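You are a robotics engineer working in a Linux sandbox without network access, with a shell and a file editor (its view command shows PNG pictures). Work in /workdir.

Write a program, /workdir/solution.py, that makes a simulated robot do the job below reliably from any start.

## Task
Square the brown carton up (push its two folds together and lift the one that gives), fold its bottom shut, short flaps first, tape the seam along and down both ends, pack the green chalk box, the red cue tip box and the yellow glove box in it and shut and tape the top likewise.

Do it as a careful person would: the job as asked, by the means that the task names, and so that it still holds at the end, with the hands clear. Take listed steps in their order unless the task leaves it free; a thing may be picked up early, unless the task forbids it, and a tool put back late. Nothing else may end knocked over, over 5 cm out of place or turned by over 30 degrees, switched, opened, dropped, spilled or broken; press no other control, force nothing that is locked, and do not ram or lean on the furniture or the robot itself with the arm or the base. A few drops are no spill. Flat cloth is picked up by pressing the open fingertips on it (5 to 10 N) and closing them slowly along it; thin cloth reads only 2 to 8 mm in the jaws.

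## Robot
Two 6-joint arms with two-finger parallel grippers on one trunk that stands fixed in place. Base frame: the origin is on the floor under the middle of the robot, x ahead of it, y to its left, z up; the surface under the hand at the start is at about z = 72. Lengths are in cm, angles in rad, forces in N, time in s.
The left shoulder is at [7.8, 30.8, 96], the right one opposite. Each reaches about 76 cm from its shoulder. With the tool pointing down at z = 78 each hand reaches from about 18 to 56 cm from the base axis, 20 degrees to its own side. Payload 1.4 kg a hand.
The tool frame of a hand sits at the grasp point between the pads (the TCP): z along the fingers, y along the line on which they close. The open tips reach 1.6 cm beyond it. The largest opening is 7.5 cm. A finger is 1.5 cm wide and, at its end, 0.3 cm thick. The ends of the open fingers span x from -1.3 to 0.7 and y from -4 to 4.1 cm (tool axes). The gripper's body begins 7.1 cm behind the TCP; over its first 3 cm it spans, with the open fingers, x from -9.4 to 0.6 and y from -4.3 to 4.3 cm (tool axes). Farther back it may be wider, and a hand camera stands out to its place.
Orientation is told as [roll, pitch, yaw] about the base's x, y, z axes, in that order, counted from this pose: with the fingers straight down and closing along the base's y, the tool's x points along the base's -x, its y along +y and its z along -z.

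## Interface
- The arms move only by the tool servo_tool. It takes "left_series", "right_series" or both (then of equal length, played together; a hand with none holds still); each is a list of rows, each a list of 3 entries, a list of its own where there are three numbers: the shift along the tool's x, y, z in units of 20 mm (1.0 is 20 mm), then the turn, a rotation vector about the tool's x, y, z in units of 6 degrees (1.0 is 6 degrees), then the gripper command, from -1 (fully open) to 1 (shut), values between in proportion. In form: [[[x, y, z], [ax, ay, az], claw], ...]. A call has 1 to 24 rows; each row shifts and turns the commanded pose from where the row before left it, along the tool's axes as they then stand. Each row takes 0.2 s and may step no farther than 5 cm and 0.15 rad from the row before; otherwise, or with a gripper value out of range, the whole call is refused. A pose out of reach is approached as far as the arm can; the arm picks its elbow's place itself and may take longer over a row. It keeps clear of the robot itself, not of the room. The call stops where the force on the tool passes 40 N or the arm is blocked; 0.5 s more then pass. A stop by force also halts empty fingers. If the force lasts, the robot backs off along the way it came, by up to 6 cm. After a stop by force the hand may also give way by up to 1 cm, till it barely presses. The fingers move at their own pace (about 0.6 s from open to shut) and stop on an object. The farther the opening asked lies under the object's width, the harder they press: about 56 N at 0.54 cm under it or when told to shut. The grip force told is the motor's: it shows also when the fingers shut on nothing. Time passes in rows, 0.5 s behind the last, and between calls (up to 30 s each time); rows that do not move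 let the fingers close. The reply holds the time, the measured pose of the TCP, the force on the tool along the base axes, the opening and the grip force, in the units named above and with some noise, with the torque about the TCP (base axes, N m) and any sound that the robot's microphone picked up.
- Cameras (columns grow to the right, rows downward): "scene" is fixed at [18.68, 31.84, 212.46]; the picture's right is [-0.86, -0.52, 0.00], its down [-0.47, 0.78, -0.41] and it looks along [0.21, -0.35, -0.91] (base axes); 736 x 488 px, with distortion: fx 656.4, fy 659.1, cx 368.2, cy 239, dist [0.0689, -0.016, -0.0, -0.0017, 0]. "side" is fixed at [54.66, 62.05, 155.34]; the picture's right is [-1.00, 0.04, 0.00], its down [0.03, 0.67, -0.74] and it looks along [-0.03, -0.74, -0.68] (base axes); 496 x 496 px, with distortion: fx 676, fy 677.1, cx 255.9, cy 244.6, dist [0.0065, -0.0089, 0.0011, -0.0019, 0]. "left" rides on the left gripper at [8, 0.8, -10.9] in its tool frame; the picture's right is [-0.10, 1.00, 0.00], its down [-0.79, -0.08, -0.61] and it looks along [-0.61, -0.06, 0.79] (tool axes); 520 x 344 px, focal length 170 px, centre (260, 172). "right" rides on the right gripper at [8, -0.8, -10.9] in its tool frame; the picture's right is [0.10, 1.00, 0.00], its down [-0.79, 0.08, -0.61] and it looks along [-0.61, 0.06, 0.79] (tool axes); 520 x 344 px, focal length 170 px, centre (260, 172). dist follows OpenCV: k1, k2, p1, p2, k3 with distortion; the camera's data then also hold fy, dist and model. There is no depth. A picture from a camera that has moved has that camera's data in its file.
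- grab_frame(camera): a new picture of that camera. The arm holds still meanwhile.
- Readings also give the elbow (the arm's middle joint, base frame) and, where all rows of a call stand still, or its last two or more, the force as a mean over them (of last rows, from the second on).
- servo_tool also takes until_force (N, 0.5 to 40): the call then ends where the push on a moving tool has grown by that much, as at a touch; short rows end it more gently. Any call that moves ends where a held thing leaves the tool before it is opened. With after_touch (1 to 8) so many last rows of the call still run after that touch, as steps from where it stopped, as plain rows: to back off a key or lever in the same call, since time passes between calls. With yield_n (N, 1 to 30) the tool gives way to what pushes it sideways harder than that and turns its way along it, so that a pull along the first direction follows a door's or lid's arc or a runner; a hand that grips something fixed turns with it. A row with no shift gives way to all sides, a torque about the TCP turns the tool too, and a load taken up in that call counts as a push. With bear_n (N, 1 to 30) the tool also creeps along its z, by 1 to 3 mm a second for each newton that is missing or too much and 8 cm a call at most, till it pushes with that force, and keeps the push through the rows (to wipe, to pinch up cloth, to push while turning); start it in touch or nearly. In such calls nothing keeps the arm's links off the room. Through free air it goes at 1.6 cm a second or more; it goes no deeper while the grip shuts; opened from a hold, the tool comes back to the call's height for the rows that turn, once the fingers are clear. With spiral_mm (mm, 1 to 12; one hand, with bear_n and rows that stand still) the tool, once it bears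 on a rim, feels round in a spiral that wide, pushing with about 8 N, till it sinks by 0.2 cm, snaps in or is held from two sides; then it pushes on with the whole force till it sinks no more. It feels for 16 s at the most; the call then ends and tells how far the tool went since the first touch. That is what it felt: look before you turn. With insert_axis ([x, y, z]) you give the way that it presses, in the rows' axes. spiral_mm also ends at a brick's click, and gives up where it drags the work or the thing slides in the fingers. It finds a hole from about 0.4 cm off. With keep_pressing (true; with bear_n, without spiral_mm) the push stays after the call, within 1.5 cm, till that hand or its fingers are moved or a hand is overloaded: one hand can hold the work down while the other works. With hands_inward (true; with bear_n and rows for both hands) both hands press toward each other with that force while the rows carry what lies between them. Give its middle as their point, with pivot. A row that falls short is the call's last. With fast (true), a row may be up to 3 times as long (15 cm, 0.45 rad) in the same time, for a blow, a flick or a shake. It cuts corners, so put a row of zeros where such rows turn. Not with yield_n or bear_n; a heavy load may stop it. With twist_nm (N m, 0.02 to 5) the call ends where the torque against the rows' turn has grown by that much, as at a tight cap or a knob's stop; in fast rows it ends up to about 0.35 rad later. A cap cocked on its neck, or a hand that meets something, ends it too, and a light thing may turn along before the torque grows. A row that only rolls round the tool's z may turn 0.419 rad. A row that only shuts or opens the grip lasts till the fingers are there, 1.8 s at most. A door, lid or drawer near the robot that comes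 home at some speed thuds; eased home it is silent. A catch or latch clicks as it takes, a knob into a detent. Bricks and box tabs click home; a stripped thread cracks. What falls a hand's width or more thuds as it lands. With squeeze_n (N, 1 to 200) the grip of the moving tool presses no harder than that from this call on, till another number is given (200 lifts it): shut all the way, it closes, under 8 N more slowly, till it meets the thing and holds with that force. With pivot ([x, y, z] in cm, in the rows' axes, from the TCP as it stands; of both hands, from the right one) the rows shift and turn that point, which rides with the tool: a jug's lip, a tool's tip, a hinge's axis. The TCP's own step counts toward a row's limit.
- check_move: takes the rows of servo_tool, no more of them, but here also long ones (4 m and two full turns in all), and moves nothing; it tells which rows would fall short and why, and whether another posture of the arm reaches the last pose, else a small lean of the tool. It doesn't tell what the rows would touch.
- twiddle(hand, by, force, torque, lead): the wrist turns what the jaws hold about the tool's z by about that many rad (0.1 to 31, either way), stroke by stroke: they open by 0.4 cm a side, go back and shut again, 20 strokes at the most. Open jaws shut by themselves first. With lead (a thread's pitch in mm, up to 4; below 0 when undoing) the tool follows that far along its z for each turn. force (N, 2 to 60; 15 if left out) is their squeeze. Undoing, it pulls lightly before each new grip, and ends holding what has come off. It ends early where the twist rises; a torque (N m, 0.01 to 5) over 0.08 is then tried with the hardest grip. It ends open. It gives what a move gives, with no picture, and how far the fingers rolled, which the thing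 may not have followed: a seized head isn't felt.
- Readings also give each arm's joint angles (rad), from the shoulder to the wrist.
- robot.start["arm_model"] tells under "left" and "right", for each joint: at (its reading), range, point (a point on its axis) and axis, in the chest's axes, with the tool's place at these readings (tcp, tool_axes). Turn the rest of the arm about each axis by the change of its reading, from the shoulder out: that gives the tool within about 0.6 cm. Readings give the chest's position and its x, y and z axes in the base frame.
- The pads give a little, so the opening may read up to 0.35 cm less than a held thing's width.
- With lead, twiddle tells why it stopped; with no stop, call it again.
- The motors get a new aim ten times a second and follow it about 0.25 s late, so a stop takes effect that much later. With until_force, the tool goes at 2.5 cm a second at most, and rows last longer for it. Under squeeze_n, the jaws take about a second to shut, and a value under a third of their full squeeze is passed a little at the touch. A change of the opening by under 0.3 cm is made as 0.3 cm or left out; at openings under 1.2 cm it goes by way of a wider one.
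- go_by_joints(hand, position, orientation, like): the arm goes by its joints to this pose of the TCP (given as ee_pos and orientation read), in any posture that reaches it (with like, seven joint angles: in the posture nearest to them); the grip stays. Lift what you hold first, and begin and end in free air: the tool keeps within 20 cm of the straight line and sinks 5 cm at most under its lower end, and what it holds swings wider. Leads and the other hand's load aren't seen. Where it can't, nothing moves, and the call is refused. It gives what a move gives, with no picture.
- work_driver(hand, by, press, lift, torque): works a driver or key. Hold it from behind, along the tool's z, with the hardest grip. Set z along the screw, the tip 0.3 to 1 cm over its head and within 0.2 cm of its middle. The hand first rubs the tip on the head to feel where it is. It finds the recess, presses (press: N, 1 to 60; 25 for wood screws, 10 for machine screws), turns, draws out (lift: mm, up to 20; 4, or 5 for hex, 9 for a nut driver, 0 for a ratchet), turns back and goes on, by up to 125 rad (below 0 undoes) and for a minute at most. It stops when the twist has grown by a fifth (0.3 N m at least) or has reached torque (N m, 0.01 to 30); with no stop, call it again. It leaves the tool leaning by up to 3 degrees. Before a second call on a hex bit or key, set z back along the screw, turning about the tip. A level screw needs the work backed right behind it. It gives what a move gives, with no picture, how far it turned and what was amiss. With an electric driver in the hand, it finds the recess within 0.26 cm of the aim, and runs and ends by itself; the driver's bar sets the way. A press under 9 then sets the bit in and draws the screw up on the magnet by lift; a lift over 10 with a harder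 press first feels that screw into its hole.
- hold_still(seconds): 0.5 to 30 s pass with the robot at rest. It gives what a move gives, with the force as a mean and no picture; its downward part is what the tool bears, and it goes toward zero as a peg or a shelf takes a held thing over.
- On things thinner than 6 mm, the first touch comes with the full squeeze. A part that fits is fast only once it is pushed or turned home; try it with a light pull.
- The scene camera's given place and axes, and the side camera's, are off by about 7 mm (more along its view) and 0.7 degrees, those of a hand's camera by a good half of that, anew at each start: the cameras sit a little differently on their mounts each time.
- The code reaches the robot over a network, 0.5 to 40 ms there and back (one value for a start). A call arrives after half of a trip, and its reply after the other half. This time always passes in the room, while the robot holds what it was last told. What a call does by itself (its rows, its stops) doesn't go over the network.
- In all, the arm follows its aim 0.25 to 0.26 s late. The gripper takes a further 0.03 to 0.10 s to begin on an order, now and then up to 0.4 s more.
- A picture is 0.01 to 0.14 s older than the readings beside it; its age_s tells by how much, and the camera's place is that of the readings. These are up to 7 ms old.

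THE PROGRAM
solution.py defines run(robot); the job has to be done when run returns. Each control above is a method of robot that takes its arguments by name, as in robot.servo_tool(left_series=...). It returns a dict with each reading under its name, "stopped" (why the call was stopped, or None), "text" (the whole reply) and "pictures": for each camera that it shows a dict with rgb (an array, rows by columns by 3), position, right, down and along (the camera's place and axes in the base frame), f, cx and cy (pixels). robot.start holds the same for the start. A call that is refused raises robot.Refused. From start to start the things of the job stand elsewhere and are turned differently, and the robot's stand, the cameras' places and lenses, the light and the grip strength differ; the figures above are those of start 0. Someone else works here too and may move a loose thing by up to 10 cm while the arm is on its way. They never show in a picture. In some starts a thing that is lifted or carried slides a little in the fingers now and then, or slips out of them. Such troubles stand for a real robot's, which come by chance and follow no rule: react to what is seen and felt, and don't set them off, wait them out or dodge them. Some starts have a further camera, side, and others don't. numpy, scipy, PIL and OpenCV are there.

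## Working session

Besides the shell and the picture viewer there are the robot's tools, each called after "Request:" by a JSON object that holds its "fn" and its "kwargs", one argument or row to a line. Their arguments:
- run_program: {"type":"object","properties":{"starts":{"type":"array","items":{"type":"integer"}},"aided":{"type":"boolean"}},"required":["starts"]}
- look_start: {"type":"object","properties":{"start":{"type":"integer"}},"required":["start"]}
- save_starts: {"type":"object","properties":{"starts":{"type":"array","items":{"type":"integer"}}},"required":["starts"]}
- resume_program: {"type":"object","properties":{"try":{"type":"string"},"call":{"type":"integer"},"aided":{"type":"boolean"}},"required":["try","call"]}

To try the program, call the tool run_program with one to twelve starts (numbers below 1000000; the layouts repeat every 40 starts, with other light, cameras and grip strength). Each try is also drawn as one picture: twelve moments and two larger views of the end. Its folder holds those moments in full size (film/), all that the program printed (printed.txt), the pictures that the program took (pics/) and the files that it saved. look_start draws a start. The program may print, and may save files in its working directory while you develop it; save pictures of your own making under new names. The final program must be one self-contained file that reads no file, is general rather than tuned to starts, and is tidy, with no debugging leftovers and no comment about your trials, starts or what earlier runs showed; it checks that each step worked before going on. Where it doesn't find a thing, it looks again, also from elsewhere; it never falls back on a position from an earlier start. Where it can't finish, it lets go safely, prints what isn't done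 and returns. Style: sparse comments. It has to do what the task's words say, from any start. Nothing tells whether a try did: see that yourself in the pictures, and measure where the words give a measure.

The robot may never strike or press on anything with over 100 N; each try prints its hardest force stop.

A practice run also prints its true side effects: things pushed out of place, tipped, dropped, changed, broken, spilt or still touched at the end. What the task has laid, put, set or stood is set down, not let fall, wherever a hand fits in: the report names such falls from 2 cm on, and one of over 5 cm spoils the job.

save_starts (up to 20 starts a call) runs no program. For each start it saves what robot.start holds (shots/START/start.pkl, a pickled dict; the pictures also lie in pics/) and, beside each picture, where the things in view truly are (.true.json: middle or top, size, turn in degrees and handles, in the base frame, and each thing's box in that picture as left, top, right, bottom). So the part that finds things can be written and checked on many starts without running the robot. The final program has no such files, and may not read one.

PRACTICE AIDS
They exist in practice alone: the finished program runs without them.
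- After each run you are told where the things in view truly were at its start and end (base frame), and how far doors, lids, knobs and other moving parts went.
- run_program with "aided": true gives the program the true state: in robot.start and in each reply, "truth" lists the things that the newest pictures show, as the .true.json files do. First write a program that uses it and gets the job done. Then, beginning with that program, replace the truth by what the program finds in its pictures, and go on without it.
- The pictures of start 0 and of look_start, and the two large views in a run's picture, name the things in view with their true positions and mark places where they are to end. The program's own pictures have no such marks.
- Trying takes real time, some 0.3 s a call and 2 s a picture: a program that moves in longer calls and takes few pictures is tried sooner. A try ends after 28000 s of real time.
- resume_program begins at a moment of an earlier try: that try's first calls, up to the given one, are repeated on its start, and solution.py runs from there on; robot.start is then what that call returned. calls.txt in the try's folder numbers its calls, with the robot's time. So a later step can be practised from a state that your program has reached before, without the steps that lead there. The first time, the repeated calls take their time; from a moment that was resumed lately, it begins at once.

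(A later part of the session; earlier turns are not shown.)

```bash
cd /workdir && cat src/h_job.py
```

```text
# ---------------------------------------------------------------- the job

def cheapest(poses, cost, check, tries=25, enough=.9):
    """The cheapest pose for which check gives room enough; each that fails makes those like it dearer."""
    scaled, dear, best = poses * np.resize([1, 1, .2], poses.shape[1]), cost.copy(), (-np.inf, None)
    for _ in range(tries):
        i = dear.argmin()
        if dear[i] > 1e5:
            break
        spare = check(poses[i])
        best = max(best, (5 * min(spare, enough) - cost[i] / 10, poses[i]), key=lambda entry: entry[0])
        if spare >= enough:
            break
        dear += min(2 + 3 * (enough - spare), 10) * np.exp(-((scaled - scaled[i]) ** 2).sum(1) / 18)
        dear[i] = np.inf
    if best[1] is None:
        raise Trouble('there is no room on the table')
    return best[1]


def least(plans, enough=0):
    """The least room in a row of plans; those after one that has too little are not made."""
    spare = 3
    for plan in plans:
        spare = min(spare, plan().room)
        if spare < enough:
            break
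    return spare


def unless(allowed):
    return np.where(allowed, 0, 1e6)


class Job:
    def __init__(self, robot):
        self.arms = Arms(robot)
        self.bench = Bench(self.arms)
        self.work = self.home = None

    # ------------------------------------------------------------ doing a step

    def get_ready(self, plan, thing):
        arms, bench, hands = self.arms, self.bench, list(plan.ready)
        hulls = {h: hull(chain(h, joints(h, way.p, way.R)[0]), arms.load[h].balls) for h, way in plan.ready.items()}
        hands.sort(key=lambda h: -apart(hulls[h], arms.hull(OTHER[h])))
        first, sweep = hands[0], np.vstack([plan.sweep, hulls[hands[0]]])
        if apart(sweep, arms.hull(OTHER[first])) < 3:
            bench.watch(OTHER[first], thing, sweep)
        for h in hands:
            arms.travel(h, plan.ready[h], bench.blocks())

    def perform(self, thing, planner):
        """Plan a step, go to its start, make sure that the thing still lies there, and act."""
        off = np.inf
        for _ in range(4):
            plan = planner()
            if plan.room < -1.2:
                raise Trouble('the arms have no room for it')
            self.get_ready(plan, thing)
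            if off > 2:
                off = self.bench.glance(thing)
                if off is None:
                    before = thing.but([])
                    self.bench.look(thing)
                    off = max(before.gap(thing.x), 1)
                if off > .6:
                    continue
            return plan.act(self.arms)
        raise Trouble(f'the {thing.name} does not stay in place')

    def step(self, thing, planner, doubt=1.5):
        """Do a step on a thing and look at what has come of it."""
        expected = self.perform(thing, planner)
        if expected is not None:
            thing.x = expected.x
        self.bench.look(thing, doubt)

    def let_go(self):
        """Ease off, open hands that carry nothing, and draw back."""
        arms = self.arms
        for h in HANDS:
            p, R = arms.pose(h)
            opening = None if arms.load[h].weight else min(arms.width(h) + 3, 7.5)
            for way in (Way(p, R, force=0 * Z), Way(opening=opening), Way(p - 3 * R[:, 2] + 3 * Z)):
                try:
                    arms.move(rows=3, step=1.2, **{h: way})
                except Trouble:
                    continue

    def until(self, done, act, thing, tries=3):
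        """Act till it is done; after trouble, let go and look again."""
        why = 'it does not get there'
        for _ in range(tries):
            if done():
                return
            try:
                act()
            except Trouble as trouble:
                why = str(trouble)
                print('Trouble:', why)
                self.let_go()
                self.bench.look(thing(), 3)
        if not done():
            raise Trouble(why)

    def carton_until(self, done, planner, tries=3, doubt=1.5):
        bench = self.bench
        self.until(lambda: done(bench.carton), lambda: self.step(
            bench.carton, lambda: planner(bench.carton, bench.blocks(bench.carton)), doubt), lambda: bench.carton, tries)

    def replace_carton(self, carton):
        self.bench.loose[self.bench.loose.index(self.bench.carton)] = self.bench.carton = carton

    # ------------------------------------------------------------ choosing places

    def grid(self, back, along, turns):
        """Poses given by their distances from the table's edges."""
        back, along, turns = combinations(back, along, turns)
        return np.c_[(self.bench.corner + np.c_[back, along] @ self.bench.inward)[:, :2], turns]

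    def loose_boxes(self):
        return [box for box in self.bench.boxes if not box.floor]

    def in_the_way(self, points):
        """For each loose box, how deep any of the points comes into the margin round it."""
        return np.array([np.maximum(1.2 - distance(points, box.blocks()).min(-1), 0) for box in self.loose_boxes()])

    def squaring_zone(self, x):
        """Points that the flat carton passes on its way to x, and where the left fingers need room there."""
        carton = self.bench.carton
        fingers = vec([-13.5, 0, 1], [-15, -2, 1], [-15, 2, 1], [-17, -1, 1], [-13.5, -4, 1], [-13.5, 4, 1], [1, -15, 1])
        return np.concatenate([carton.outline(carton.x[:3] + u * (x - carton.x[:3])) for u in (.5, 1)]
                              + [place(x * [1, 1, 0] + TABLE * Z, spin(2, x[..., 2] * DEG), fingers)], -2)

    def squaring_place(self):
        bench, carton, boxes = self.bench, self.bench.carton, self.loose_boxes()
        dx, dy, turned = combinations(np.arange(-12, 17, 2), np.arange(-12, 19, 2), np.arange(-32, 49, 8))
        poses = carton.x[:3] + np.c_[dx, dy, turned]
        at, e = poses * [1, 1, 0] + TABLE * Z, heading(poses[:, 2])
        feet = np.stack([at - 14 * e, at + 29 * e, at - 12 * np.cross(Z, e)], 1)
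        poses = poses[(feet[:, 1, 0] > 18.5) & (bench.inside(feet).min((1, 2)) > 1) & (abs(poses[:, 2] + 135) < 35)]
        zone, others = self.squaring_zone(poses), bench.blocks(carton, *boxes)[1:]
        spare = min(1.5, distance(carton.outline(), others).min() - .1)
        gap, deep = carton.gap(poses), self.in_the_way(zone)
        cost = (gap / 2 + 3 * (gap > 0) + (4 * (deep > 0) + deep).sum(0) + np.maximum(bench.inside(poses * [1, 1, 0])[:, 0] - 20, 0)
                + unless(distance(zone, others).min(1) > spare))

        def check(x):
            there = carton.but(x)
            blocks = bench.blocks(carton, *(b for b, d in zip(boxes, self.in_the_way(self.squaring_zone(x))) if d))
            return least([lambda: squaring(there, blocks), lambda: overfolding(there.but(35, 3), blocks)]
                         + [lambda: dragging(carton, x, bench.blocks(carton, *boxes))] * bool(carton.gap(x)))

        return cheapest(poses, cost, check, 60)

    def room_to_close(self, carton, blocks, enough=0):
        """The least room in folding and taping the carton where it stands."""
        plain = carton.but([0, 0, 0, 0, 0], 3)
        shorts, longs = plain.but([92, 92], 4), plain.but([92, 92, 50, 50], 4)
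        return least([lambda: taping(longs, blocks), lambda: folding_shorts(plain, blocks),
                      lambda: folding_long(shorts, 2, blocks), lambda: folding_long(shorts.but(50, 6), 3, blocks)]
                     + [lambda: turning_over(longs, blocks)] * (not carton.upright), enough)

    def working_place(self):
        """Where the carton can be shut and taped either way up; the arms do it best on a line across the table."""
        bench, carton = self.bench, Standing(np.zeros(8))
        poses = self.grid(np.arange(10, 21, 1.5), np.arange(14, 46, 1.5), np.arange(125, 161, 5))
        far, left = poses[:, :2] @ heading(-45)[:2], poses[:, :2] @ heading(45)[:2]
        deep = self.in_the_way(carton.outline(poses))
        cost = (abs(left - np.interp(far, [24, 29, 34, 40], [26, 21, 18, 16])) / 2 + (3 * (deep > 0) + deep).sum(0)
                + abs(poses[:, 2] - np.interp(far, [24, 34, 44], [152, 140, 135])) / 5
                + abs(bench.inside(poses * [1, 1, 0])[:, 0] - 13.5) / 2 + unless(bench.safe(carton.outline(poses)) > 1))

        def check(x):
            spare = self.room_to_close(Standing([*x, 0, 0, 0, 0, 0], True), bench.fixed)
            return spare if spare < 0 else min(spare, self.room_to_close(carton.but(x), bench.fixed))

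        return cheapest(poses, cost, check, 20, 1.2)

    def gun_place(self):
        """The nearest place from which the gun can be picked up and where it is out of the way."""
        bench, gun = self.bench, self.bench.gun
        dx, dy, turned = combinations(np.arange(-4, 23, 2), np.arange(-16, 13, 2), np.arange(-90, 11, 10))
        poses = gun.x + np.c_[dx, dy, turned]
        grasp = poses[:, 0] + (spin(2, poses[:, 2] * DEG) @ HOLD[0])[:, 0]
        poses = poses[(grasp > 18) & (grasp < 36)]
        blocks, working = bench.blocks(gun), Standing([*self.work, 0, 0, 0, 0, 0]).blocks()
        spare = min(1.5, distance(gun.outline(), blocks[1:]).min() - .1)
        swept = np.concatenate([gun.outline(gun.x + u * (poses - gun.x)) for u in (.33, .66, 1)], 1)
        cost = (gun.gap(poses) / 2 + unless(distance(swept, blocks[1:]).min(1) > spare) + unless(bench.safe(swept) > 0)
                + 2 * np.maximum(6 - distance(gun.outline(poses), working).min(1), 0))
        return cheapest(poses, cost, lambda x: taking(gun.but(x), blocks + working).room, 80, 1.3)

    def box_places(self, box, zone):
        """Places to which a box can slide without meeting anything and where it is clear of the zone's points."""
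        bench = self.bench
        poses = self.grid(np.arange(4, 38, 2), np.arange(4, 56, 2), [box.x[2]])
        poses = poses[(box.gap(poses) > 1.5) & (box.gap(poses) < 40)]
        blocks, ends = bench.blocks(box)[1:], box.outline(poses)
        swept = np.concatenate([box.outline(box.x + u * (poses - box.x)) for u in np.linspace(.1, 1, 10)], 1)
        spare = min(.8, distance(box.outline(), blocks).min() - .2)
        clear = distance((zone - (poses * [1, 1, 0] + TABLE * Z)[:, None]) @ box.axes, box.parts()).min(1)
        return poses[(distance(swept, blocks).min(1) > spare) & (bench.inside(ends).min((1, 2)) > 1) & (clear > 2)]

    # ------------------------------------------------------------ the steps

    def slide(self, box, goal):
        goal = box.x + (goal - box.x) * min(1, 18 / norm(goal[:2] - box.x[:2]))
        self.step(box, lambda: sliding(box, goal, self.bench.blocks(box)), 2)

    def clear(self, zone):
        """Slide the boxes away from the zone's points, but not out of reach."""
        def blocking():
            return [box for box, deep in zip(self.loose_boxes(), self.in_the_way(zone)) if deep > .4]

        def act():
            for box in blocking() + self.loose_boxes():
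                poses = self.box_places(box, zone)
                reach = np.min([norm(poses[:, :2] - BASE[h][:2], axis=1) for h in HANDS], 0)
                cost = box.gap(poses) / 2 + np.maximum(reach - 48, 0) / 3 + unless(reach < 68)
                if len(poses) and cost.min() < 1e5:
                    moving[:] = [box]
                    return self.slide(box, cheapest(poses, cost, lambda x: sliding(box, x, self.bench.blocks(box)).room, 8))
            raise Trouble('there is nowhere to put the boxes')

        moving = [self.bench.carton]
        self.until(lambda: not blocking(), act, lambda: moving[0], 7)

    def square(self):
        bench = self.bench

        def act():
            goal = self.squaring_place()
            self.clear(self.squaring_zone(goal))
            if bench.carton.gap(goal) > 1:
                self.step(bench.carton, lambda: dragging(bench.carton, goal, bench.blocks(bench.carton)))
                blocks = bench.blocks(bench.carton)
                if least([lambda: squaring(bench.carton, blocks), lambda: overfolding(bench.carton.but(35, 3), blocks)]) < .3:
                    return
            self.step(bench.carton, lambda: squaring(bench.carton, bench.blocks(bench.carton)))

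        self.until(lambda: bench.carton.x[3] > 15, act, lambda: bench.carton, 6)
        self.carton_until(lambda carton: carton.x[3] > 76, overfolding)

    def shift(self, goal, good):
        """Drag the standing carton toward the goal till it stands well."""
        bench = self.bench
        if not good(bench.carton):
            self.clear(np.vstack([bench.carton.outline(bench.carton.x[:3] + u * (goal - bench.carton.x[:3])) for u in (.5, 1)]))
        self.carton_until(good, lambda carton, blocks: shifting(carton, goal, blocks, bench.safe), 5)

    def workable(self, carton):
        bench = self.bench
        if abs(carton.x[3]) > 7 or bench.safe(carton.outline()) < 0:
            return False
        return carton.gap(self.work) < 1.5 or self.room_to_close(carton, bench.blocks(carton), .6) > .6

    def stand_up(self):
        bench = self.bench
        self.work = self.working_place()
        self.clear(Standing(np.zeros(8)).outline(self.work))

        def act():
            carton = bench.carton
            self.replace_carton(self.perform(carton, lambda: standing_up(carton, self.work, bench.blocks(carton), bench.safe)))
            bench.carton.x[2] = self.work[2] + wrap(bench.carton.x[2] - self.work[2], 180)
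            bench.look(bench.carton, 2)

        self.until(lambda: isinstance(bench.carton, Standing), act, lambda: bench.carton)
        self.shift(self.work, self.workable)

    def move_gun(self, goal, good):
        gun = self.bench.gun
        self.until(good, lambda: self.step(gun, lambda: nudging(gun, goal(), self.bench.blocks(gun)), 2), lambda: gun, 5)

    def fold(self):
        self.shift(self.work, self.workable)
        self.carton_until(lambda carton: carton.x[4:6].min() > 60, folding_shorts)
        for k in (2, 3):
            self.carton_until(lambda carton: carton.x[4 + k] > 36, lambda carton, blocks: folding_long(carton, k, blocks))

    def put_gun_down(self):
        arms, bench = self.arms, self.bench
        way = Way(bench.gun.at + bench.gun.axes @ HOLD[0], bench.gun.axes @ HOLD[1])
        arms.travel('right', way._replace(p=way.p + 9 * Z), bench.blocks())
        set_down(arms, 'right', way, 5)
        bench.loose.append(bench.gun)

    def tape(self):
        arms, bench, gun = self.arms, self.bench, self.bench.gun
        bench.look(gun)
        self.move_gun(self.gun_place, lambda: taking(gun, bench.blocks(gun)).room > .4)
        self.until(lambda: arms.load['right'].weight, lambda: self.perform(gun, lambda: taking(gun, bench.blocks(gun))), lambda: gun)
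        bench.loose.remove(gun)
        self.carton_until(lambda carton: carton.x[6:].min() > 78, taping, 2)
        self.put_gun_down()

    def turn_over(self):
        bench = self.bench

        def act():
            self.replace_carton(self.perform(bench.carton, lambda: turning_over(bench.carton, bench.blocks(bench.carton))))
            bench.look(bench.carton, 2)

        self.until(lambda: bench.carton.upright, act, lambda: bench.carton)

    def packing_places(self, box):
        """Where the carton and a box have to be for one hand to take the box and lower it in."""
        bench, carton = self.bench, self.bench.carton
        stands = np.vstack([carton.x[:3], self.grid((12, 15), np.arange(16, 60, 3), [carton.x[2]])])
        others = bench.blocks(carton, *self.loose_boxes())[1:]
        fine = (distance(carton.outline(stands), others).min(1) > 2) & ~self.in_the_way(carton.outline(stands)).any(0)
        stands = np.vstack([stands[0], stands[1:][fine[1:]]])
        bench.loose.remove(carton)
        spots = np.vstack([box.x, self.box_places(box, 1e3 * Z[None])])
        bench.loose.append(carton)
        i, j = combinations(range(len(stands)), range(len(spots)))
        paths = np.linspace(box.at + Z, spots * [1, 1, 0] + (TABLE + 1) * Z, 8, axis=1)
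        clear = np.array([distance(paths, carton.but(x).blocks()[:4]) for x in stands])
        reach = 52 if SLOTS[box.paint][0] else 46
        far = np.min([np.maximum(norm(stands[i, :2] - BASE[h][:2], axis=1) - reach + 2, 0)
                      + np.maximum(norm(spots[j, :2] - BASE[h][:2], axis=1) - reach, 0) * np.where(j, 2, .4) for h in HANDS], 0)
        cost = (6 * (i > 0) + carton.gap(stands)[i] / 4 + 4 * (j > 0) + box.gap(spots)[j] / 6 + far
                + (j > 0) * (unless(clear.min(2).ravel() > 4.5) + np.maximum(9 - clear[..., -1].ravel(), 0)))
        blocks = bench.blocks(carton, box)
        found = cheapest(np.c_[stands[i], spots[j]], cost, lambda x: packing(carton.but(x[:3]), box.but(x[3:]), blocks).room, 40, .6)
        return found[:3], found[3:]

    def lower_in(self, box, h, back, ways, slot, turned):
        arms, bench, width = self.arms, self.bench, self.arms.width(h)
        bench.loose.remove(box)
        try:
            arms.travel(h, ways[0], bench.blocks())
            arms.move(step=1.2, **{h: ways[1:-1]})
            arms.move(step=.7, **{h: ways[-1]})
        finally:
            bench.loose.append(box)
        arms.load[h] = EMPTY
        arms.grip(h, width + .9)
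        arms.move(step=1.5, **{h: ways[-2::-1]})
        box.x, box.floor = vec(*slot[:2], turned), SLOTS[box.paint][1]

    def pack(self, box):
        bench = self.bench

        def planner():
            return packing(bench.carton, box, bench.blocks(bench.carton, box))

        def act():
            if planner().room > .3:
                return self.lower_in(box, *self.perform(box, planner))
            stand, spot = self.packing_places(box)
            self.shift(stand, lambda carton: carton.gap(stand) < 2.5)
            if box.gap(spot) > 1:
                self.slide(box, spot)

        bench.look(box)
        self.until(lambda: box.floor, act, lambda: box, 8)
        bench.loose.remove(box)

    def put_gun_back(self):
        gun = self.bench.gun
        self.bench.look(gun)
        self.move_gun(lambda: self.home.x, lambda: norm(gun.at - self.home.at) < 2.5 and abs(gun.x[2] - self.home.x[2]) < 12)

    def begin(self):
        self.bench.survey()
        self.home = self.bench.gun.but([])

    def rest(self):
        for h in HANDS:
            self.arms.travel(h, TOUR[h][-1], self.bench.blocks())

    def steps(self):
        return [('finding the things', self.begin), ('squaring the carton up', self.square), ('standing it up', self.stand_up),
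                ('folding its bottom shut', self.fold), ('taping its bottom', self.tape), ('turning it over', self.turn_over),
                *((f'packing the {box.name}', lambda box=box: self.pack(box)) for box in self.bench.boxes),
                ('folding its top shut', self.fold), ('taping its top', self.tape),
                ('putting the tape gun back', self.put_gun_back), ('drawing the hands back', self.rest)]


def run(robot):
    job = Job(robot)
    steps = job.steps()
    for i, (name, step) in enumerate(steps):
        try:
            step()
        except Trouble as trouble:
            print(f'Stopped while {name}: {trouble}. Not done:', '; '.join(name for name, _ in steps[i:]))
            job.let_go()
            return
    print('The carton is packed and taped.')
```

```bash
cd /workdir && cat src/f_steps.py
```

```text
# ---------------------------------------------------------------- opening the carton

# A step as planned: the least room it leaves, where the hands begin, the action, and the room that a lone hand takes.
Plan = namedtuple('Plan', 'room ready act sweep cost', defaults=(NOTHING, 0))
FREE = Way(force=0 * Z)


def lone(options, ready, act):
    return Plan(options.room[0], ready, act, np.vstack([hulls[0] for hulls in options.hulls]), options.cost[0])


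def better(plans):
    return max(plans, key=lambda plan: worth(plan.room) - plan.cost)


def dragging(carton, goal, blocks):
    """Both hands press on the flat carton and draw it toward a pose."""
    options, tracks, shares = {}, {}, np.linspace(0, 1, 5)
    poses = [carton.but(carton.x[:3] + k * (goal[:3] - carton.x[:3])) for k in shares]
    for h, along in (('left', (-8, -3, 2)), ('right', (12, 17, 22))):
        R = cone(-Z, (15, 35, 55), 6)
        i, s, t = combinations(range(len(R)), along, (-3.5, 3.5))
        spots = np.c_[s, t, np.interp(s, [-11, 4], [.8, 1.3])]
        tracks[h] = R[i], [tcp(place(pose.at, pose.axes, spots), R[i], -Z) for pose in poses]
        options[h] = rate(h, [Stage(P + 1.2 * Z, R[i], blocks, 0, -9 * Z) for P in tracks[h][1][::2]],
                          .03 * abs(s - 7.5 + 12 * -SIDE[h]) + R[i, 2, 2] + 1)
    *picks, spare = pair(options['left'], options['right'], [(k, k) for k in range(3)])
    tracks = {h: (tracks[h][0][i], np.array(tracks[h][1])[:, i]) for h, i in zip(HANDS, picks)}

    def act(arms):
        arms.move(step=1, **{h: Way(P[0] + Z) for h, (_, P) in tracks.items()})
        arms.move(step=.4, **{h: Way(P[0], force=-9 * Z) for h, (_, P) in tracks.items()})
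        arms.move(step=.7, **{h: [Way(q, force=-9 * Z + 4.5 * (q - p) / max(norm(q - p), .5)) for p, q in zip(P, P[1:])]
                              for h, (_, P) in tracks.items()})
        arms.move(**{h: [Way(force=-6 * Z), Way(P[-1] + Z, force=0 * Z), Way(P[-1] + 4 * Z)] for h, (_, P) in tracks.items()})
        return poses[-1]

    return Plan(spare, {h: Way(P[0] + 3.5 * Z, R, 0) for h, (R, P) in tracks.items()}, act)


def on_end_wall(carton, R, angle, gap=.3):
    """The TCP for a finger that leans on the near end wall, or on the fold above it while the wall overhangs."""
    e = carton.axes[:, 0]
    finger = np.maximum(angle, np.arctan2(-R[..., 2, 2], -R[..., 2] @ e) / DEG)
    fold = carton.at + 11 * e + .4 * Z + 15 * tilted(e, Z, angle)
    return tcp(fold - 1.8 * tilted(e, Z, finger) + gap * tilted(-Z, e, finger), R)


def squaring(carton, blocks, squeeze=21):
    """The fingertips push the two folds together, and the right one lifts the fold that gives."""
    e, t, _ = carton.axes.T
    far, close = carton.at - 11.1 * e, carton.at + 26.2 * e
    L, off = near(frame(-Z + .6 * e + .7 * t, x=-t + .15 * e), 32)
    side, roll = combinations(np.arange(-30, 31, 10), (-10, 0, 15, 30, 45))
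    R = frame(tilted(-Z, t, side) - .16 * e, x=tilted(-t, -e, roll))
    stop = rate('left', [Stage(tcp(far - 2 * e + 1.2 * Z, L, -Z), L, blocks + carton.but(90, 3).blocks(), 0, squeeze * e)],
                1.2 * off)
    lift = rate('right', [Stage(tcp(close + 2 * e + 1.2 * Z, R, -Z), R, blocks),
                          Stage(tcp(close + 1.2 * Z, R, -Z), R, blocks, 0, -squeeze * e)]
                + [Stage(on_end_wall(carton, R, a), R, blocks) for a in (45, 88)], abs(side) / 40 + abs(roll) / 60)
    i, j, spare = pair(stop, lift, [(0, k) for k in range(4)])
    L, R = L[i], R[j]
    feet = {'left': tcp(far - 2 * e, L, -Z), 'right': tcp(close + 2 * e, R, -Z)}

    def act(arms):
        arms.move(step=1, **{h: Way(p + 1.6 * Z) for h, p in feet.items()})
        arms.move(step=.3, **{h: Way(p - .5 * Z, force=-3 * Z) for h, p in feet.items()})
        error = {h: (arms.pose(h)[0] - p) * Z for h, p in feet.items()}
        arms.move(step=.5, **{h: Way(p + error[h] + .25 * Z, force=0 * Z) for h, p in feet.items()})
        start = feet['right'] + error['right'] + .25 * Z - 2 * e
        arms.move(step=.5, left=Way(feet['left'] + error['left'] + .15 * Z + 1.6 * e), right=Way(start))
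        arms.move(left=[Way(force=f * e - 3 * Z) for f in (5, squeeze)], right=[Way(force=-f * e) for f in (5, squeeze)])
        if (arms.pose('left')[0] - feet['left'] - arms.pose('right')[0] + feet['right']) @ e > 7.5:
            raise Trouble('a fingertip has slipped over its fold')
        arms.move(step=.6, right=[Way(start + Z), Way(start + 2 * Z)])
        arc = ((18, 13), (28, 8), (45, 5), (60, 4), (75, 3), (90, 2))
        arms.move(step=1, left=[Way(force=f * e - 3 * Z) for _, f in arc],
                  right=[Way(on_end_wall(carton, R, a) + error['right'], force=-f * e) for a, f in arc])
        arms.wait(2)
        arms.move(step=1.5, left=FREE, right=[Way(on_end_wall(carton, R, a), force=0 * Z) for a in range(80, 19, -15)])
        arms.move(left=Way(feet['left'] + 3 * Z), right=Way(on_end_wall(carton, R, 25, 3)))
        return carton.but(35, 3)

    return Plan(spare, {'left': Way(feet['left'] + 4 * Z, L, 0), 'right': Way(feet['right'] + 4 * Z, R, 0)}, act)


def overfolding(carton, blocks):
    """The left hand pins a flap while the right one pushes the walls past square, so that they stay square."""
    (e, t, _), rest = carton.axes.T, min(carton.x[3], 80)
    L, off = near(frame(t - Z, x=e), 32)
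    i, along = combinations(range(len(L)), (-2, 1, 4))
    L, pins = L[i], tcp(carton.at + along[:, None] * e - 11.2 * t + .4 * Z, L[i], -Z)
    walls = blocks + carton.but(rest, 3).blocks()
    pin = rate('left', [Stage(pins + 1.2 * Z - 5 * L[..., 2], L, walls),
                        Stage(pins + 1.2 * Z, L, walls + carton.but(137, 3).blocks(), 0, -10 * Z)], off[i] + abs(along - 1) / 15)
    lean, side, roll = combinations((9, 20, 30), np.arange(-30, 31, 10), (-15, 0, 15, 30, 45))
    R = frame(tilted(tilted(-Z, -e, lean), t, side), x=tilted(-t, -e, roll))
    push = rate('right', [Stage(on_end_wall(carton, R, a, gap), R, blocks + carton.but(a, 3).blocks())
                          for a, gap in ((rest, 3), (90, 2), (112, 2), (135, 2))], lean / 60 + abs(side) / 50 + abs(roll) / 90)
    i, j, spare = pair(pin, push, [(0, 0)] + [(1, k) for k in range(4)])
    L, pin, R = L[i], pins[i], R[j]

    def arc(angles, force):
        return [Way(on_end_wall(carton, R, a, .5), force=force * tilted(Z, -e, max(a, 90))) for a in angles]

    def act(arms):
        arms.move(step=1.2, left=Way(pin + Z), right=Way(on_end_wall(carton, R, rest, 1)))
        arms.move(step=.4, left=Way(pin, force=-10 * Z))
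        arms.move(step=1.2, right=arc(np.linspace(rest + 5, 135, 12), 3))
        arms.wait(6)
        arms.move(step=1.5, right=arc(range(125, 74, -10), 0) + [Way(on_end_wall(carton, R, 75, 3) + 2 * Z)])
        arms.move(left=[Way(pin + Z, force=0 * Z), Way(pin + Z - 5 * L[:, 2])])
        return carton.but(87, 3)

    return Plan(spare, {'left': Way(pin + Z - 5 * L[:, 2], L, 0), 'right': Way(on_end_wall(carton, R, rest, 3), R, 0)}, act)


def carry(arms, h, ways, back):
    """Pinch a flap at the first way, take it through the others and let go."""
    arms.move(step=1.5, **{h: ways[0]})
    arms.grip(h, 0, 25)
    if arms.width(h) > 1.5:
        raise Trouble('the fingers have not closed on the flap')
    arms.move(step=1, swing=.06, **{h: ways[1:-2]})
    arms.move(step=.5, swing=.05, **{h: ways[-2:]})
    arms.grip(h, 3.5)
    arms.move(**{h: Way(ways[-1].p - back * ways[-1].R[:, 2])})


def standing_up(carton, goal, blocks, safe):
    """One hand takes an end flap, tips the carton up, bottom uppermost, and drags it square toward the goal."""
    (e, t, _), middle, plans = carton.axes.T, carton.at + 7.7 * Z, []
    corners = SIGNS[:, 1:] * [11.4, 12.55, 7.7] @ carton.axes.T
    edges = np.vstack([(corners + corners[np.arange(8) ^ k]) / 2 for k in (0, 1, 2, 4)])
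    for h in HANDS:
        g, whole = SIDE[h], wrap(goal[2] - carton.x[2], 180)
        yaws = np.unique(np.r_[whole * np.linspace(0, 1, 6), (whole - 180 * np.sign(whole)) * np.linspace(0, 1, 6)])
        lean, flip, yaw, share, aside = combinations((30, 45, 60), (1, -1), yaws, (1, .5, 0), (0, -4, 4))
        R = frame(tilted(-Z, t, lean), y=flip[:, None] * e)
        pinch = g * 11 * e + 7 / np.tan(carton.x[3] * DEG) * e - 9.6 * t - .7 * Z
        end = carton.at + share[:, None] * (vec(*goal[:2], TABLE) - carton.at) + aside[:, None] * t
        drag = g * np.cross(heading(carton.x[2] + yaw), Z)

        def pose(angle, at, up):
            Q = turn(Z, yaw * np.clip((angle - 40) / 50, 0, 1)) @ turn(-e, angle)
            return at + (12.55 * np.sin(angle * DEG) + 7.7 * np.cos(angle * DEG) + up) * Z, Q

        poses = [pose(a, carton.at + (end - 4 * drag - carton.at) * a / 90, max(a - 78, 0) / 8) for a in range(0, 91, 10)]
        poses += [pose(90, end - 4 * drag, 0), pose(90, end + 2 * drag, 0)]
        P, Rs = [m + Q @ pinch for m, Q in poses], [Q @ R for _, Q in poses]
        swept = np.concatenate([place(m, Q, edges) for m, Q in poses[2::2] + poses[-1:]], 1)
        cost = (norm(end[:, :2] - goal[:2], axis=1) / 2 + abs(wrap(yaw - whole, 180)) / 8 + abs(lean - 45) / 30
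                + 30 * np.maximum(1 - distance(swept, blocks[1:]).min(1), 0) + 30 * np.maximum(-safe(swept[:, -len(edges):]), 0))
        options = rate(h, [Stage(P[0] - 7 * R[..., 2], R, blocks + carton.blocks(), 5)]
                       + [Stage(P[k], Rs[k], blocks) for k in (0, 3, 6, 9, 10, 11)]
                       + [Stage(P[-1] - 6 * Rs[-1][..., 2], Rs[-1], blocks)], cost, 1)
        i = options.index[0]
        ways = [Way(p[i], Q[i]) for p, Q in zip(P, Rs)]

        def act(arms, h=h, ways=ways, x=(*end[i, :2], carton.x[2] + yaw[i])):
            carry(arms, h, ways, 6)
            return Standing([*x, 0, 0, 0, 0, 0])

        plans.append(lone(options, {h: Way(ways[0].p - 7 * R[i, :, 2], R[i], 5)}, act))
    return better(plans)


def shifting(carton, goal, blocks, safe):
    """One hand takes a standing flap and drags the carton toward the goal, at last in the way that squares it."""
    plans, whole, goal = [], wrap(goal[2] - carton.x[2], 180), vec(*goal[:2], TABLE)
    flaps = [k for k in range(4 if carton.upright or carton.x[4:6].max() > 30 else 2) if abs(carton.x[4 + k]) < 25]
    for h in HANDS:
        for k in flaps:
            d = carton.side(k)[0]
            lean, flip, share, turned = combinations(np.arange(-60, 61, 15), (1, -1), (1, .6, .3, 0), np.linspace(0, 1, 5))
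            R = frame(tilted(-Z, np.cross(d, Z), lean), y=flip[:, None] * d)
            pinch = tcp(carton.on_flap(k, carton.x[4 + k], 4.5, .1)[0], R) - carton.at
            end, yaw = carton.at + share[:, None] * (goal - carton.at), whole * turned
            drag = turn(Z, yaw) @ np.cross(d, Z) * (0 if carton.upright or k > 1 else -1 if carton.x[3] > 5 else 1)
            poses = [(carton.at + (end - 4 * drag - carton.at) * u, turn(Z, yaw * u)) for u in np.linspace(0, 1, 5)]
            poses += [(end + u * drag, turn(Z, yaw)) for u in (0, 1.5)]
            P, Rs = [m + apply(Q, pinch) for m, Q in poses], [Q @ R for _, Q in poses]
            swept = np.stack([place(m, Q, carton.outline() - carton.at) for m, Q in poses[1:]], 1)
            least = min(1, distance(carton.outline(), blocks[1:]).min() - .2)
            cost = (norm(end - goal, axis=1) / 2 + abs(yaw - whole) / 8 + abs(lean) / 60
                    + 30 * np.maximum(least - distance(swept, blocks[1:]).min((1, 2)), 0) + 30 * np.maximum(-safe(swept[:, -1]), 0))
            others = blocks + [b for n, b in enumerate(carton.blocks()) if n != 4 + k]
            options = rate(h, [Stage(P[0] - 5 * R[..., 2], R, others, 4.5), Stage(P[0], R, others, 4.5)]
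                           + [Stage(P[n], Rs[n], blocks) for n in (2, 4, 6)] + [Stage(P[-1] - 5 * Rs[-1][..., 2], Rs[-1], blocks)], cost, 1)
            i = options.index[0]
            ways = [Way(p[i], Q[i]) for p, Q in zip(P, Rs)]

            def act(arms, h=h, ways=ways, x=(*end[i, :2], carton.x[2] + yaw[i])):
                carry(arms, h, ways, 5)
                return carton.but(x)

            plans.append(lone(options, {h: Way(ways[0].p - 5 * R[i, :, 2], R[i], 4.5)}, act))
    if not plans:
        raise Trouble('no flap stands up to drag the carton by')
    return better(plans)


# ---------------------------------------------------------------- folding and taping

def folding_force(angle, peak):
    return peak * np.interp(angle, [0, 15, 60, 90], [0, 1, .8, .7])


def over_end(carton, k, R, aside, angle, opening=6, gap=.2):
    """The TCP for the inner finger to push short flap k; past 90 degrees the jaws straddle the end wall."""
    d, crease = carton.side(k)
    y = R[..., 1] * np.sign(R[..., 1] @ d)[..., None]
    aside = np.cross(d, Z) * np.asarray(aside)[..., None]
    if angle > 90:
        return tcp(crease + (.4 + gap) * d - 3.5 * Z + aside - y * opening / 2 + y * Z * opening, R)
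    point = carton.on_flap(k, angle, np.interp(angle, [0, 90], [6, 4.6]), gap + .4)[0]
    return tcp(point + aside + y * (opening / 2 + .3 * np.cos(angle * DEG)), R)


def folding_shorts(carton, blocks):
    """Each hand folds a short flap in and clamps it far past flat; the right one steadies the carton first."""
    options, found, end = {}, {}, {'left': 0, 'right': 1}
    walls, rest = blocks + carton.blocks()[6:8], np.clip(carton.x[4:6], -20, 75)
    for h, k in end.items():
        d = carton.side(k)[0]
        side, lean, flip, aside = combinations(np.arange(-40, 41, 5), (0, 8, 16), (1, -1), range(-3, 4))
        square = turn(d, side) @ frame(-Z, y=flip[:, None] * d)
        R = turn(np.cross(Z, d), lean) @ square
        pinch = tcp(carton.on_flap(k, rest[k], 4.5, .2)[0], square)
        stages = [Stage(over_end(carton, k, R, aside, *at), R, walls, 6)
                  for at in ((rest[k], 6, 3), (45, 6, 1), (90, 6, .5), (150, 2.6, 0))]
        if h == 'right':
            stages += [Stage(pinch - back * square[..., 2], square, walls, 4) for back in (0, 5)]
        options[h], found[h] = rate(h, stages, (lean + 12 * abs(aside)) / 50 + abs(side) / 80), (R, aside, square, pinch)
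    *picks, spare = pair(options['left'], options['right'], [(0, 5), (2, 4), (3, 4), (3, 0), (3, 2), (3, 3), (2, 2)])
    found = {h: [column[i] for column in found[h]] for h, i in zip(HANDS, picks)}
    square, pinch = found['right'][2:]
    steady = rest[1] < 20

    def at(h, angle, opening=6, gap=.2, force=0, up=0):
        R, aside = found[h][:2]
        face = tilted(carton.side(end[h])[0], Z, angle)
        return Way(over_end(carton, end[h], R, aside, angle, opening, gap) + up * Z, R, opening, -force * face)

    def push(arms, h, held):
        d, first = carton.side(end[h])[0], rest[end[h]]
        angles = [first] + [a for a in (10, 20, 30, 45, 60, 75, 90) if a > first]
        arms.move(step=1.2, **{h: at(h, first, gap=1)})
        arms.move(step=.6, **{h: [at(h, a, force=folding_force(a, 5)) for a in angles], OTHER[h]: [
            Way(force=held * d * folding_force(a, 5) * np.cos(a * DEG)) for a in angles]})
        if norm(arms.pose(h)[0] - arms.goal(h)[0]) > 3:
            raise Trouble('a short flap does not go down')
        arms.move(step=.6, **{h: at(h, 125, 5.6, .7, 2)})
        arms.move(rows=6, **{h: at(h, 150, 2.6, 0)})

    def act(arms):
        if steady:
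            arms.move(step=1.2, right=Way(pinch))
            arms.grip('right', 0, 30)
        push(arms, 'left', steady)
        if steady:
            arms.grip('right', 4)
            wait = at('right', rest[1], gap=3)
            arms.move(right=[Way(pinch - 5 * square[:, 2]), wait._replace(p=wait.p - 3 * wait.R[:, 2]), wait])
        push(arms, 'right', True)
        arms.wait(6)
        arms.move(rows=4, **{h: at(h, 125, 5.6, .7) for h in HANDS})
        arms.move(step=1, **{h: [at(h, 90), at(h, 90, up=4)] for h in HANDS})
        return carton.but([92, 92], 4)

    return Plan(spare, {'left': at('left', rest[0], gap=3), 'right': Way(pinch - 5 * square[:, 2], square, 4) if steady
                        else at('right', rest[1], gap=3)}, act)


def folding_long(carton, k, blocks):
    """One hand folds a long flap down and holds it there; the other one backs the opposite wall."""
    h, (d, _), rest = HANDS[k - 2], carton.side(k), np.clip(carton.x[4 + k], -20, 60)
    R, S = cone(-Z, (0, 10, 20, 30, 40, 50)), cone(-Z, (15, 30, 45, 60, 75))
    wall = carton.side(k ^ 1)[1] - .4 * d - 1.5 * Z

    def at(R, angle, gap=.2):
        point, face = carton.on_flap(k, angle, np.interp(angle, [0, 90], [6, 5]), gap)
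        return tcp(point, R, -face)

    push = rate(h, [Stage(at(R, a, gap), R, blocks + carton.but(a, 4 + k).blocks())
                    for a, gap in ((rest, 3.5), (rest, 1.2), (60, 1.2), (90, 1.2))], R[:, 2, 2] + 1)
    back = rate(OTHER[h], [Stage(tcp(wall - gap * d, S, d), S, blocks + carton.blocks()) for gap in (3.5, 1)], (S[:, 2, 2] + 1) / 2)
    i, j, spare = pair(push, back, [(0, 0), (1, 1), (2, 1), (3, 1)])
    R, S = R[i], S[j]
    stop = tcp(wall, S, d)

    def act(arms):
        arms.move(step=1.2, **{h: Way(at(R, rest, 1.5)), OTHER[h]: Way(stop)})
        for angles in ([rest] + [a for a in (10, 20, 30, 45) if a > rest], (60, 75, 90)):
            arms.move(step=.6, **{
                h: [Way(at(R, a), force=-folding_force(a, 7) * tilted(d, Z, a)) for a in angles],
                OTHER[h]: [Way(force=d * folding_force(a, 7) * np.cos(a * DEG) * (a < 50)) for a in angles]})
            if (arms.pose(h)[0] - arms.goal(h)[0]) @ tilted(d, Z, angles[-1]) > 2.2:
                raise Trouble('a long flap does not go down')
        arms.wait(6)
        arms.move(step=1, **{h: [Way(at(R, a), force=0 * Z) for a in (75, 60, 45, 30)] + [Way(at(R, 25, 2.5))]})
        arms.move(**{OTHER[h]: Way(stop - 3 * d)})
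        return carton.but(50, 4 + k)

    return Plan(spare, {h: Way(at(R, rest, 3.5), R, 0), OTHER[h]: Way(stop - 3.5 * d, S, 0)}, act)


# In the gun's axes: its roller, its weight's centre, balls round it, and the pose of the hand that holds it.
ROLLER, BALANCE = vec(11.15, -5.95, 3), vec(-1.8, -1.2, 2)
GUN_BALLS = vec([11.15, -5.95, 2.9, 3.1], [6, -4.1, 2.9, 3.8], [-17, -2.6, 2.9, 2], [-12, -2.6, 2.9, 2],
                *(np.r_[2.9 * Z + 2.9 * heading(a), 3.6] for a in range(0, 360, 60)))
HOLD = vec(-8.3, -2.6, 2.3), frame(tilted(-Z, X, 20), x=X)


def gun_load(hold):
    p, R = hold
    return Load(4.6, (BALANCE - p) @ R, np.c_[(GUN_BALLS[:, :3] - p) @ R, GUN_BALLS[:, 3]])


def taping(carton, blocks, hold=HOLD):
    """The left hand holds the flaps down while the gun goes up the far end, along the seam and down the near end."""
    u, v, top = carton.side(0)[0], carton.side(2)[0], carton.at + carton.top * Z
    roller, shut = (ROLLER - hold[0]) @ hold[1], blocks + carton.but([90] * 4, 4).blocks()

    def gun(along, up, pitch, forward=0, down=0):
        point, R = top + along * u + up * Z, frame(-v, x=tilted(-u, -Z, pitch)) @ hold[1]
        return Way(point - R @ roller, R, None, forward * u - down * Z, point)

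    path = ((-15, 1, 84), (-14.5, -3.3, 84), (-12.5, 1.6, 84), (-5, 1.6, 78), (0, 1.6, 68), (4, 1.6, 60), (9, 1.6, 50),
            (13, 1, 46), (12.6, -3, 46), (12.6, -3, 64), (16, 5, 60))
    right = rate('right', [Stage(*gun(*at)[:2], blocks + [PLATE], 2, 0 * Z, gun_load(hold).balls) for at in path])
    twist, lean, flip = combinations(np.arange(-40, 41, 10), np.arange(-50, 51, 10), (1, -1))
    across = heading(bearing(v) + twist)
    A, B = frame(tilted(-Z, np.cross(across, Z), lean), y=flip[:, None] * across), cone(-Z, (25, 35, 45, 55))
    a, b = tcp(top + 7 * u, A, -Z), tcp(top + 2 * u + 5.5 * v, B, -Z)
    both = rate('left', [Stage(a + 6.5 * Z, A, shut, 6), Stage(a + 1.2 * Z, A, shut, 6, -16 * Z)],
                abs(twist) / 50 + abs(lean) / 80, 150)
    beside = rate('left', [Stage(b + 3 * Z, B, shut), Stage(b + 1.2 * Z, B, shut, 0, -20 * Z)], B[:, 2, 2] + 1, 200)
    i, _, first = pair(both, right, [(0, 0), (0, 3)] + [(1, k) for k in range(4)])
    j, _, second = pair(beside, right, [(0, 3)] + [(1, k) for k in range(3, len(path))])
    A, a, B, b, slant = A[i], a[i], B[j], b[j], np.cos(twist[i] * DEG)
    wide = np.clip((17.3 - 15 * np.sin(carton.x[6:].min() * DEG)) / slant, 5, 7.5)

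    def act(arms):
        def roll(*places):
            arms.move(step=.6, right=[gun(*at) for at in places])
            p, R = arms.pose('right')
            return (p + R @ roller - top) @ np.array([u, Z]).T

        arms.move(step=.7, left=[Way(a + 2 * Z), Way(a, None, 5 / slant, -4 * Z), Way(force=-16 * Z)])
        if arms.pose('left')[0][2] > a[2] + 1.5:
            raise Trouble('the long flaps do not go down')
        arms.heard.clear()
        wall = roll((-14.5, -3.3, 84), (-12.6, -3.3, 84), (-12.6, -3.3, 84, 4.5), (-12.6, -.8, 84, 4.5))[0]
        for height in np.arange(0, 3.7, .4):
            along, up = roll((-12.6, height, 84, 4.5))
            if along > wall + 1.1:
                break
        level = roll((along + .5, up, 82, 0, 4), (along + .5, up, 82, 0, 7))[1]
        if level < -.3:
            raise Trouble('the roller has not come up onto the carton')
        level = np.clip(level, .8, 2.2)
        roll((-5, level, 78, 1, 7))
        arms.move(left=[Way(a + 3 * Z + v, force=0 * Z), Way(b + 2.5 * Z, B, 0)])
        arms.move(step=.6, left=[Way(b, force=-3 * Z), Way(force=-20 * Z)])
        roll((9, level, 50, 1, 7), (11, level, 46, 1, 5), (12.4, level, 46, 0, 3), (13.2, level - .6, 46, 0, 1),
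             (13, level - 2, 46, 0, 1), (12.6, level - 2.2, 46, -4.5), (12.6, level - 4.6, 46, -4.5, 1))
        roll(*((12.7, level - 4.6, pitch, -4.5, 1) for pitch in (52, 58, 64)))
        roll((16, level - 4.6, 64))
        arms.move(step=1.5, right=[gun(16, 5, 60), gun(8, 9, 70)])
        arms.move(left=[Way(b + 3 * Z + v, force=0 * Z), Way(b + 4 * Z + 5 * v)])
        return carton.but([89, 89], 6)

    return Plan(min(first, second), {'left': Way(a + 7 * Z, A, wide), 'right': gun(*path[0])}, act)


def taking(gun, blocks):
    R, P = gun.axes @ HOLD[1], gun.at + gun.axes @ HOLD[0]
    options = rate('right', [Stage(P + 7 * Z, R, blocks, 4.5), Stage(P + .6 * Z, R, blocks, 4.5), Stage(P, R, blocks[1:], 4.5),
                             Stage(P + 9 * Z, R, blocks + [PLATE], 2, 0 * Z, gun_load(HOLD).balls)])

    def act(arms):
        arms.move(step=1.5, right=Way(P + 1.5 * Z))
        arms.move(step=.5, right=Way(P))
        arms.grip('right', 0)
        if not 1.2 < arms.width('right') < 2.6:
            raise Trouble('the fingers have not closed on the handle')
        arms.load['right'] = gun_load(HOLD)
        arms.move(step=1, right=Way(P + 9 * Z))

    return lone(options, {'right': Way(P + 7 * Z, R, 4.5)}, act)


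def set_down(arms, h, way, opening):
    """Lower what a hand holds from just above its place, let it go and rise."""
    arms.move(step=1.5, **{h: Way(way.p + 1.5 * Z, way.R)})
    arms.move(step=.4, **{h: Way(way.p - .3 * Z)})
    arms.load[h] = EMPTY
    arms.move(rows=2, **{h: Way()})
    arms.grip(h, opening)
    arms.move(**{h: Way(way.p + 8 * Z)})


def nudging(gun, goal, blocks):
    """Two fingertips press on the roll and drag the gun toward a pose."""
    way, out, lean, share = combinations(np.arange(0, 360, 22.5), (0, 3.3, -3.3), (-40, -20, 0, 20, 40), (1, .8, .6, .3))
    R = frame(tilted(-Z, heading(way), lean), x=heading(way))
    press = tcp(out[:, None] * heading(way) + 5.4 * Z, R, -Z)
    poses = [gun.x + u * share[:, None] * (goal - gun.x) for u in np.linspace(0, 1, 5)]
    Q = [turn(Z, x[:, 2] - gun.x[2]) for x in poses]
    P, R = [x * [1, 1, 0] + TABLE * Z + apply(q, press) for x, q in zip(poses, Q)], [q @ R for q in Q]
    options = rate('right', [Stage(P[0] + 3 * Z, R[0], blocks + gun.blocks(), 6)]
                   + [Stage(P[k], R[k], blocks, 6, -8 * Z) for k in (0, 2, 4)],
                   gun.gap(goal) * (1 - share) / 2 + abs(out) / 3 + abs(lean) / 40, 1)
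    ways = [Way(p[options.index[0]], r[options.index[0]]) for p, r in zip(P, R)]

    def act(arms):
        arms.move(step=1, right=Way(ways[0].p + Z))
        arms.move(step=.4, right=ways[0]._replace(force=-8 * Z))
        arms.move(step=.8, swing=.06, right=[b._replace(force=-8 * Z + 3 * (b.p - a.p) / max(norm(b.p - a.p), 1))
                                             for a, b in zip(ways, ways[1:])])
        arms.move(right=[Way(force=-5 * Z), Way(ways[-1].p + Z, force=0 * Z), Way(ways[-1].p + 3 * Z)])
        return gun.but(poses[-1][options.index[0]])

    return lone(options, {'right': Way(ways[0].p + 3 * Z, ways[0].R, 6)}, act)


def turning_over(carton, blocks):
    """Two fingertips lift the carton by its long walls, off its middle, so that it swings over between them."""
    u, v = carton.side(0)[0], carton.side(2)[0]
    pivot, options, found = carton.at + 8.7 * Z - 2 * u, {}, {}
    swing = [block(pivot + 6 * Z, 17 * u, 7.8 * v, 22 * Z)]
    for h in HANDS:
        out = -SIDE[h] * v
        R = cone(-out, (30, 40, 50, 60))
        P = tcp(pivot + 7.8 * out, R, -out)
        options[h] = rate(h, [Stage(P + gap * out + along * u + up * Z, R, blocks + swing, 0, -force * out) for gap, along, up, force
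                              in ((3, 0, 0, 0), (1, 0, 0, 7), (1, -2, 12.8, 7), (1, 4, .5, 7))], 1 + R[..., 2] @ out, 100)
        found[h] = R, P, out
    *picks, spare = pair(options['left'], options['right'], [(k, k) for k in range(4)])
    found = {h: (found[h][0][i], found[h][1][i], found[h][2]) for h, i in zip(HANDS, picks)}

    def at(along, up, force=0, gap=0):
        return {h: Way(P + along * u + up * Z + gap * out, R, 0, -force * out) for h, (R, P, out) in found.items()}

    def act(arms):
        arms.move(step=1, **at(0, 0, 0, .5))
        for place_and_force in ((0, 0, 7), (0, 9, 7), (0, 9, 6), (-2, 12.8, 6)):
            arms.move(step=.6, **at(*place_and_force))
        arms.wait(2)
        for along, up in ((0, 8.3), (4, 4.3), (4, .5), (3, .3)):
            arms.move(step=.5, **at(along, up, 6))
        arms.move(step=.7, **at(3, .3, 0, 3))
        return Standing([*(carton.at - u)[:2], carton.x[2], 0, 0, 0, 0, 0], True)

    return Plan(spare, at(0, 0, 0, 3), act)


# ---------------------------------------------------------------- the boxes

def sliding(box, goal, blocks):
    """A fingertip presses on a box and drags it; it presses behind the middle lest the box tip over."""
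    shift, plans = vec(*goal[:2], TABLE) - box.at, []
    pull, R = unit(shift), cone(-Z, (0, 20, 35, 50, 60, 70), 12)
    P = tcp(box.at + box.height * Z - 1.3 * box.axes[:, 1] * np.clip(2 * pull @ box.axes[:, 1], -1, 1), R, -Z)
    for h in HANDS:
        options = rate(h, [Stage(P + 2.5 * Z, R, blocks), Stage(P + Z, R, blocks + box.blocks(), 0, -9 * Z)]
                       + [Stage(P + u * shift, R, blocks, 0, -9 * Z + 5 * pull) for u in (.5, 1)], 2 * R[:, 2, 2] + 2, 1)
        i = options.index[0]

        def act(arms, h=h, p=P[i]):
            arms.move(step=1, **{h: Way(p + .8 * Z)})
            arms.move(step=.4, **{h: Way(p, force=-9 * Z)})
            arms.move(step=.9, **{h: [Way(force=-9 * Z + 5 * pull), Way(p + shift)]})
            arms.move(**{h: [Way(force=-6 * Z), Way(p + shift + .7 * Z, force=0 * Z), Way(p + shift + 3 * Z)]})
            return box.but(goal[:2])

        plans.append(lone(options, {h: Way(P[i] + 2.5 * Z, R[i], 0)}, act))
    return better(plans)


# How far from the middle line and how high each box is to lie: two side by side, and the third across them.
SLOTS = {'green': (3.1, .8), 'red': (-3.1, .8), 'yellow': (0, 3.8)}


def packing(carton, box, blocks, hands=HANDS):
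    """Gives the plan for picking a box up; its action gives the ways into the carton."""
    u, v, (aside, floor), plans = carton.side(0)[0], carton.side(2)[0], SLOTS[box.paint], []
    choices = (((-40, -30, -20, -10, 0, 10), (-2.5, 0, 2.5), (-2.4, -1.2, 0, 1.2, 2.4), (0, .5, 1)) if aside
               else ((-5, 0, 10), (2.9, 3.5), (0,), (0, 1)))
    flip, way, lean, offset, along, slant = combinations((1, -1), (1, -1), *choices)
    a, b = flip[:, None] * box.axes[:, 0], way[:, None] * (u if aside else v)
    down = tilted(-Z, np.sign(aside) * v, 10 if aside else 0)
    G, R = frame(tilted(-Z, a, lean), x=a), frame(tilted(down, b, lean), x=b)
    grasp = box.at + (box.height - .2) * Z + offset[:, None] * a
    centre = apply(np.swapaxes(G, 1, 2), box.at + box.height / 2 * Z - grasp)
    slot = carton.at + aside * v + along[:, None] * u + (floor + box.height / 2 + (.9 if aside else .5)) * Z + .3 * b * (not aside)
    rise = down / down[2] - (slant * np.tan(lean * DEG))[:, None] * b
    heights = np.linspace(0, 19 - floor, 6)
    P = [slot + k * rise - apply(R, centre) for k in heights]
    corners = np.stack([slot + k * rise + end * box.size[0] / 2 * b for k in heights[:-1] for end in (1, -1)], 1)
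    cost = (abs(lean) / 30 + abs(offset) / 8 + abs(along) / 5
            + 30 * np.maximum((1 if aside else .4) - distance(corners, carton.blocks()[:8]).min(1), 0))
    walls = blocks + carton.blocks()[:8]
    for h in hands:
        options = rate(h, [Stage(grasp + up * Z, G, walls, 7.5) for up in (5, 0)]
                       + [Stage(p, R, walls, box.size[1]) for p in P], cost, 1)
        i = options.index[0]
        length = np.linspace(-1, 1, 3)[:, None] * (box.size[0] / 2 - 2) * (a[i] @ G[i])
        load = Load(1.5, centre[i], np.c_[centre[i] + length, [3.1] * 3])

        def act(arms, h=h, i=i, load=load):
            arms.move(step=1.2, **{h: Way(grasp[i])})
            arms.grip(h, 0, 15)
            if not 2.3 < arms.width(h) < 6.3:
                raise Trouble(f'the fingers have not closed on the {box.name}')
            arms.load[h] = load
            arms.move(step=1.5, **{h: Way(grasp[i] + 6 * Z)})
            return h, Way(grasp[i], G[i]), [Way(p[i], R[i]) for p in P[::-1]], slot[i], bearing(b[i])

        plans.append(lone(options, {h: Way(grasp[i] + 5 * Z, G[i], 7.5)}, act))
    return better(plans)
```

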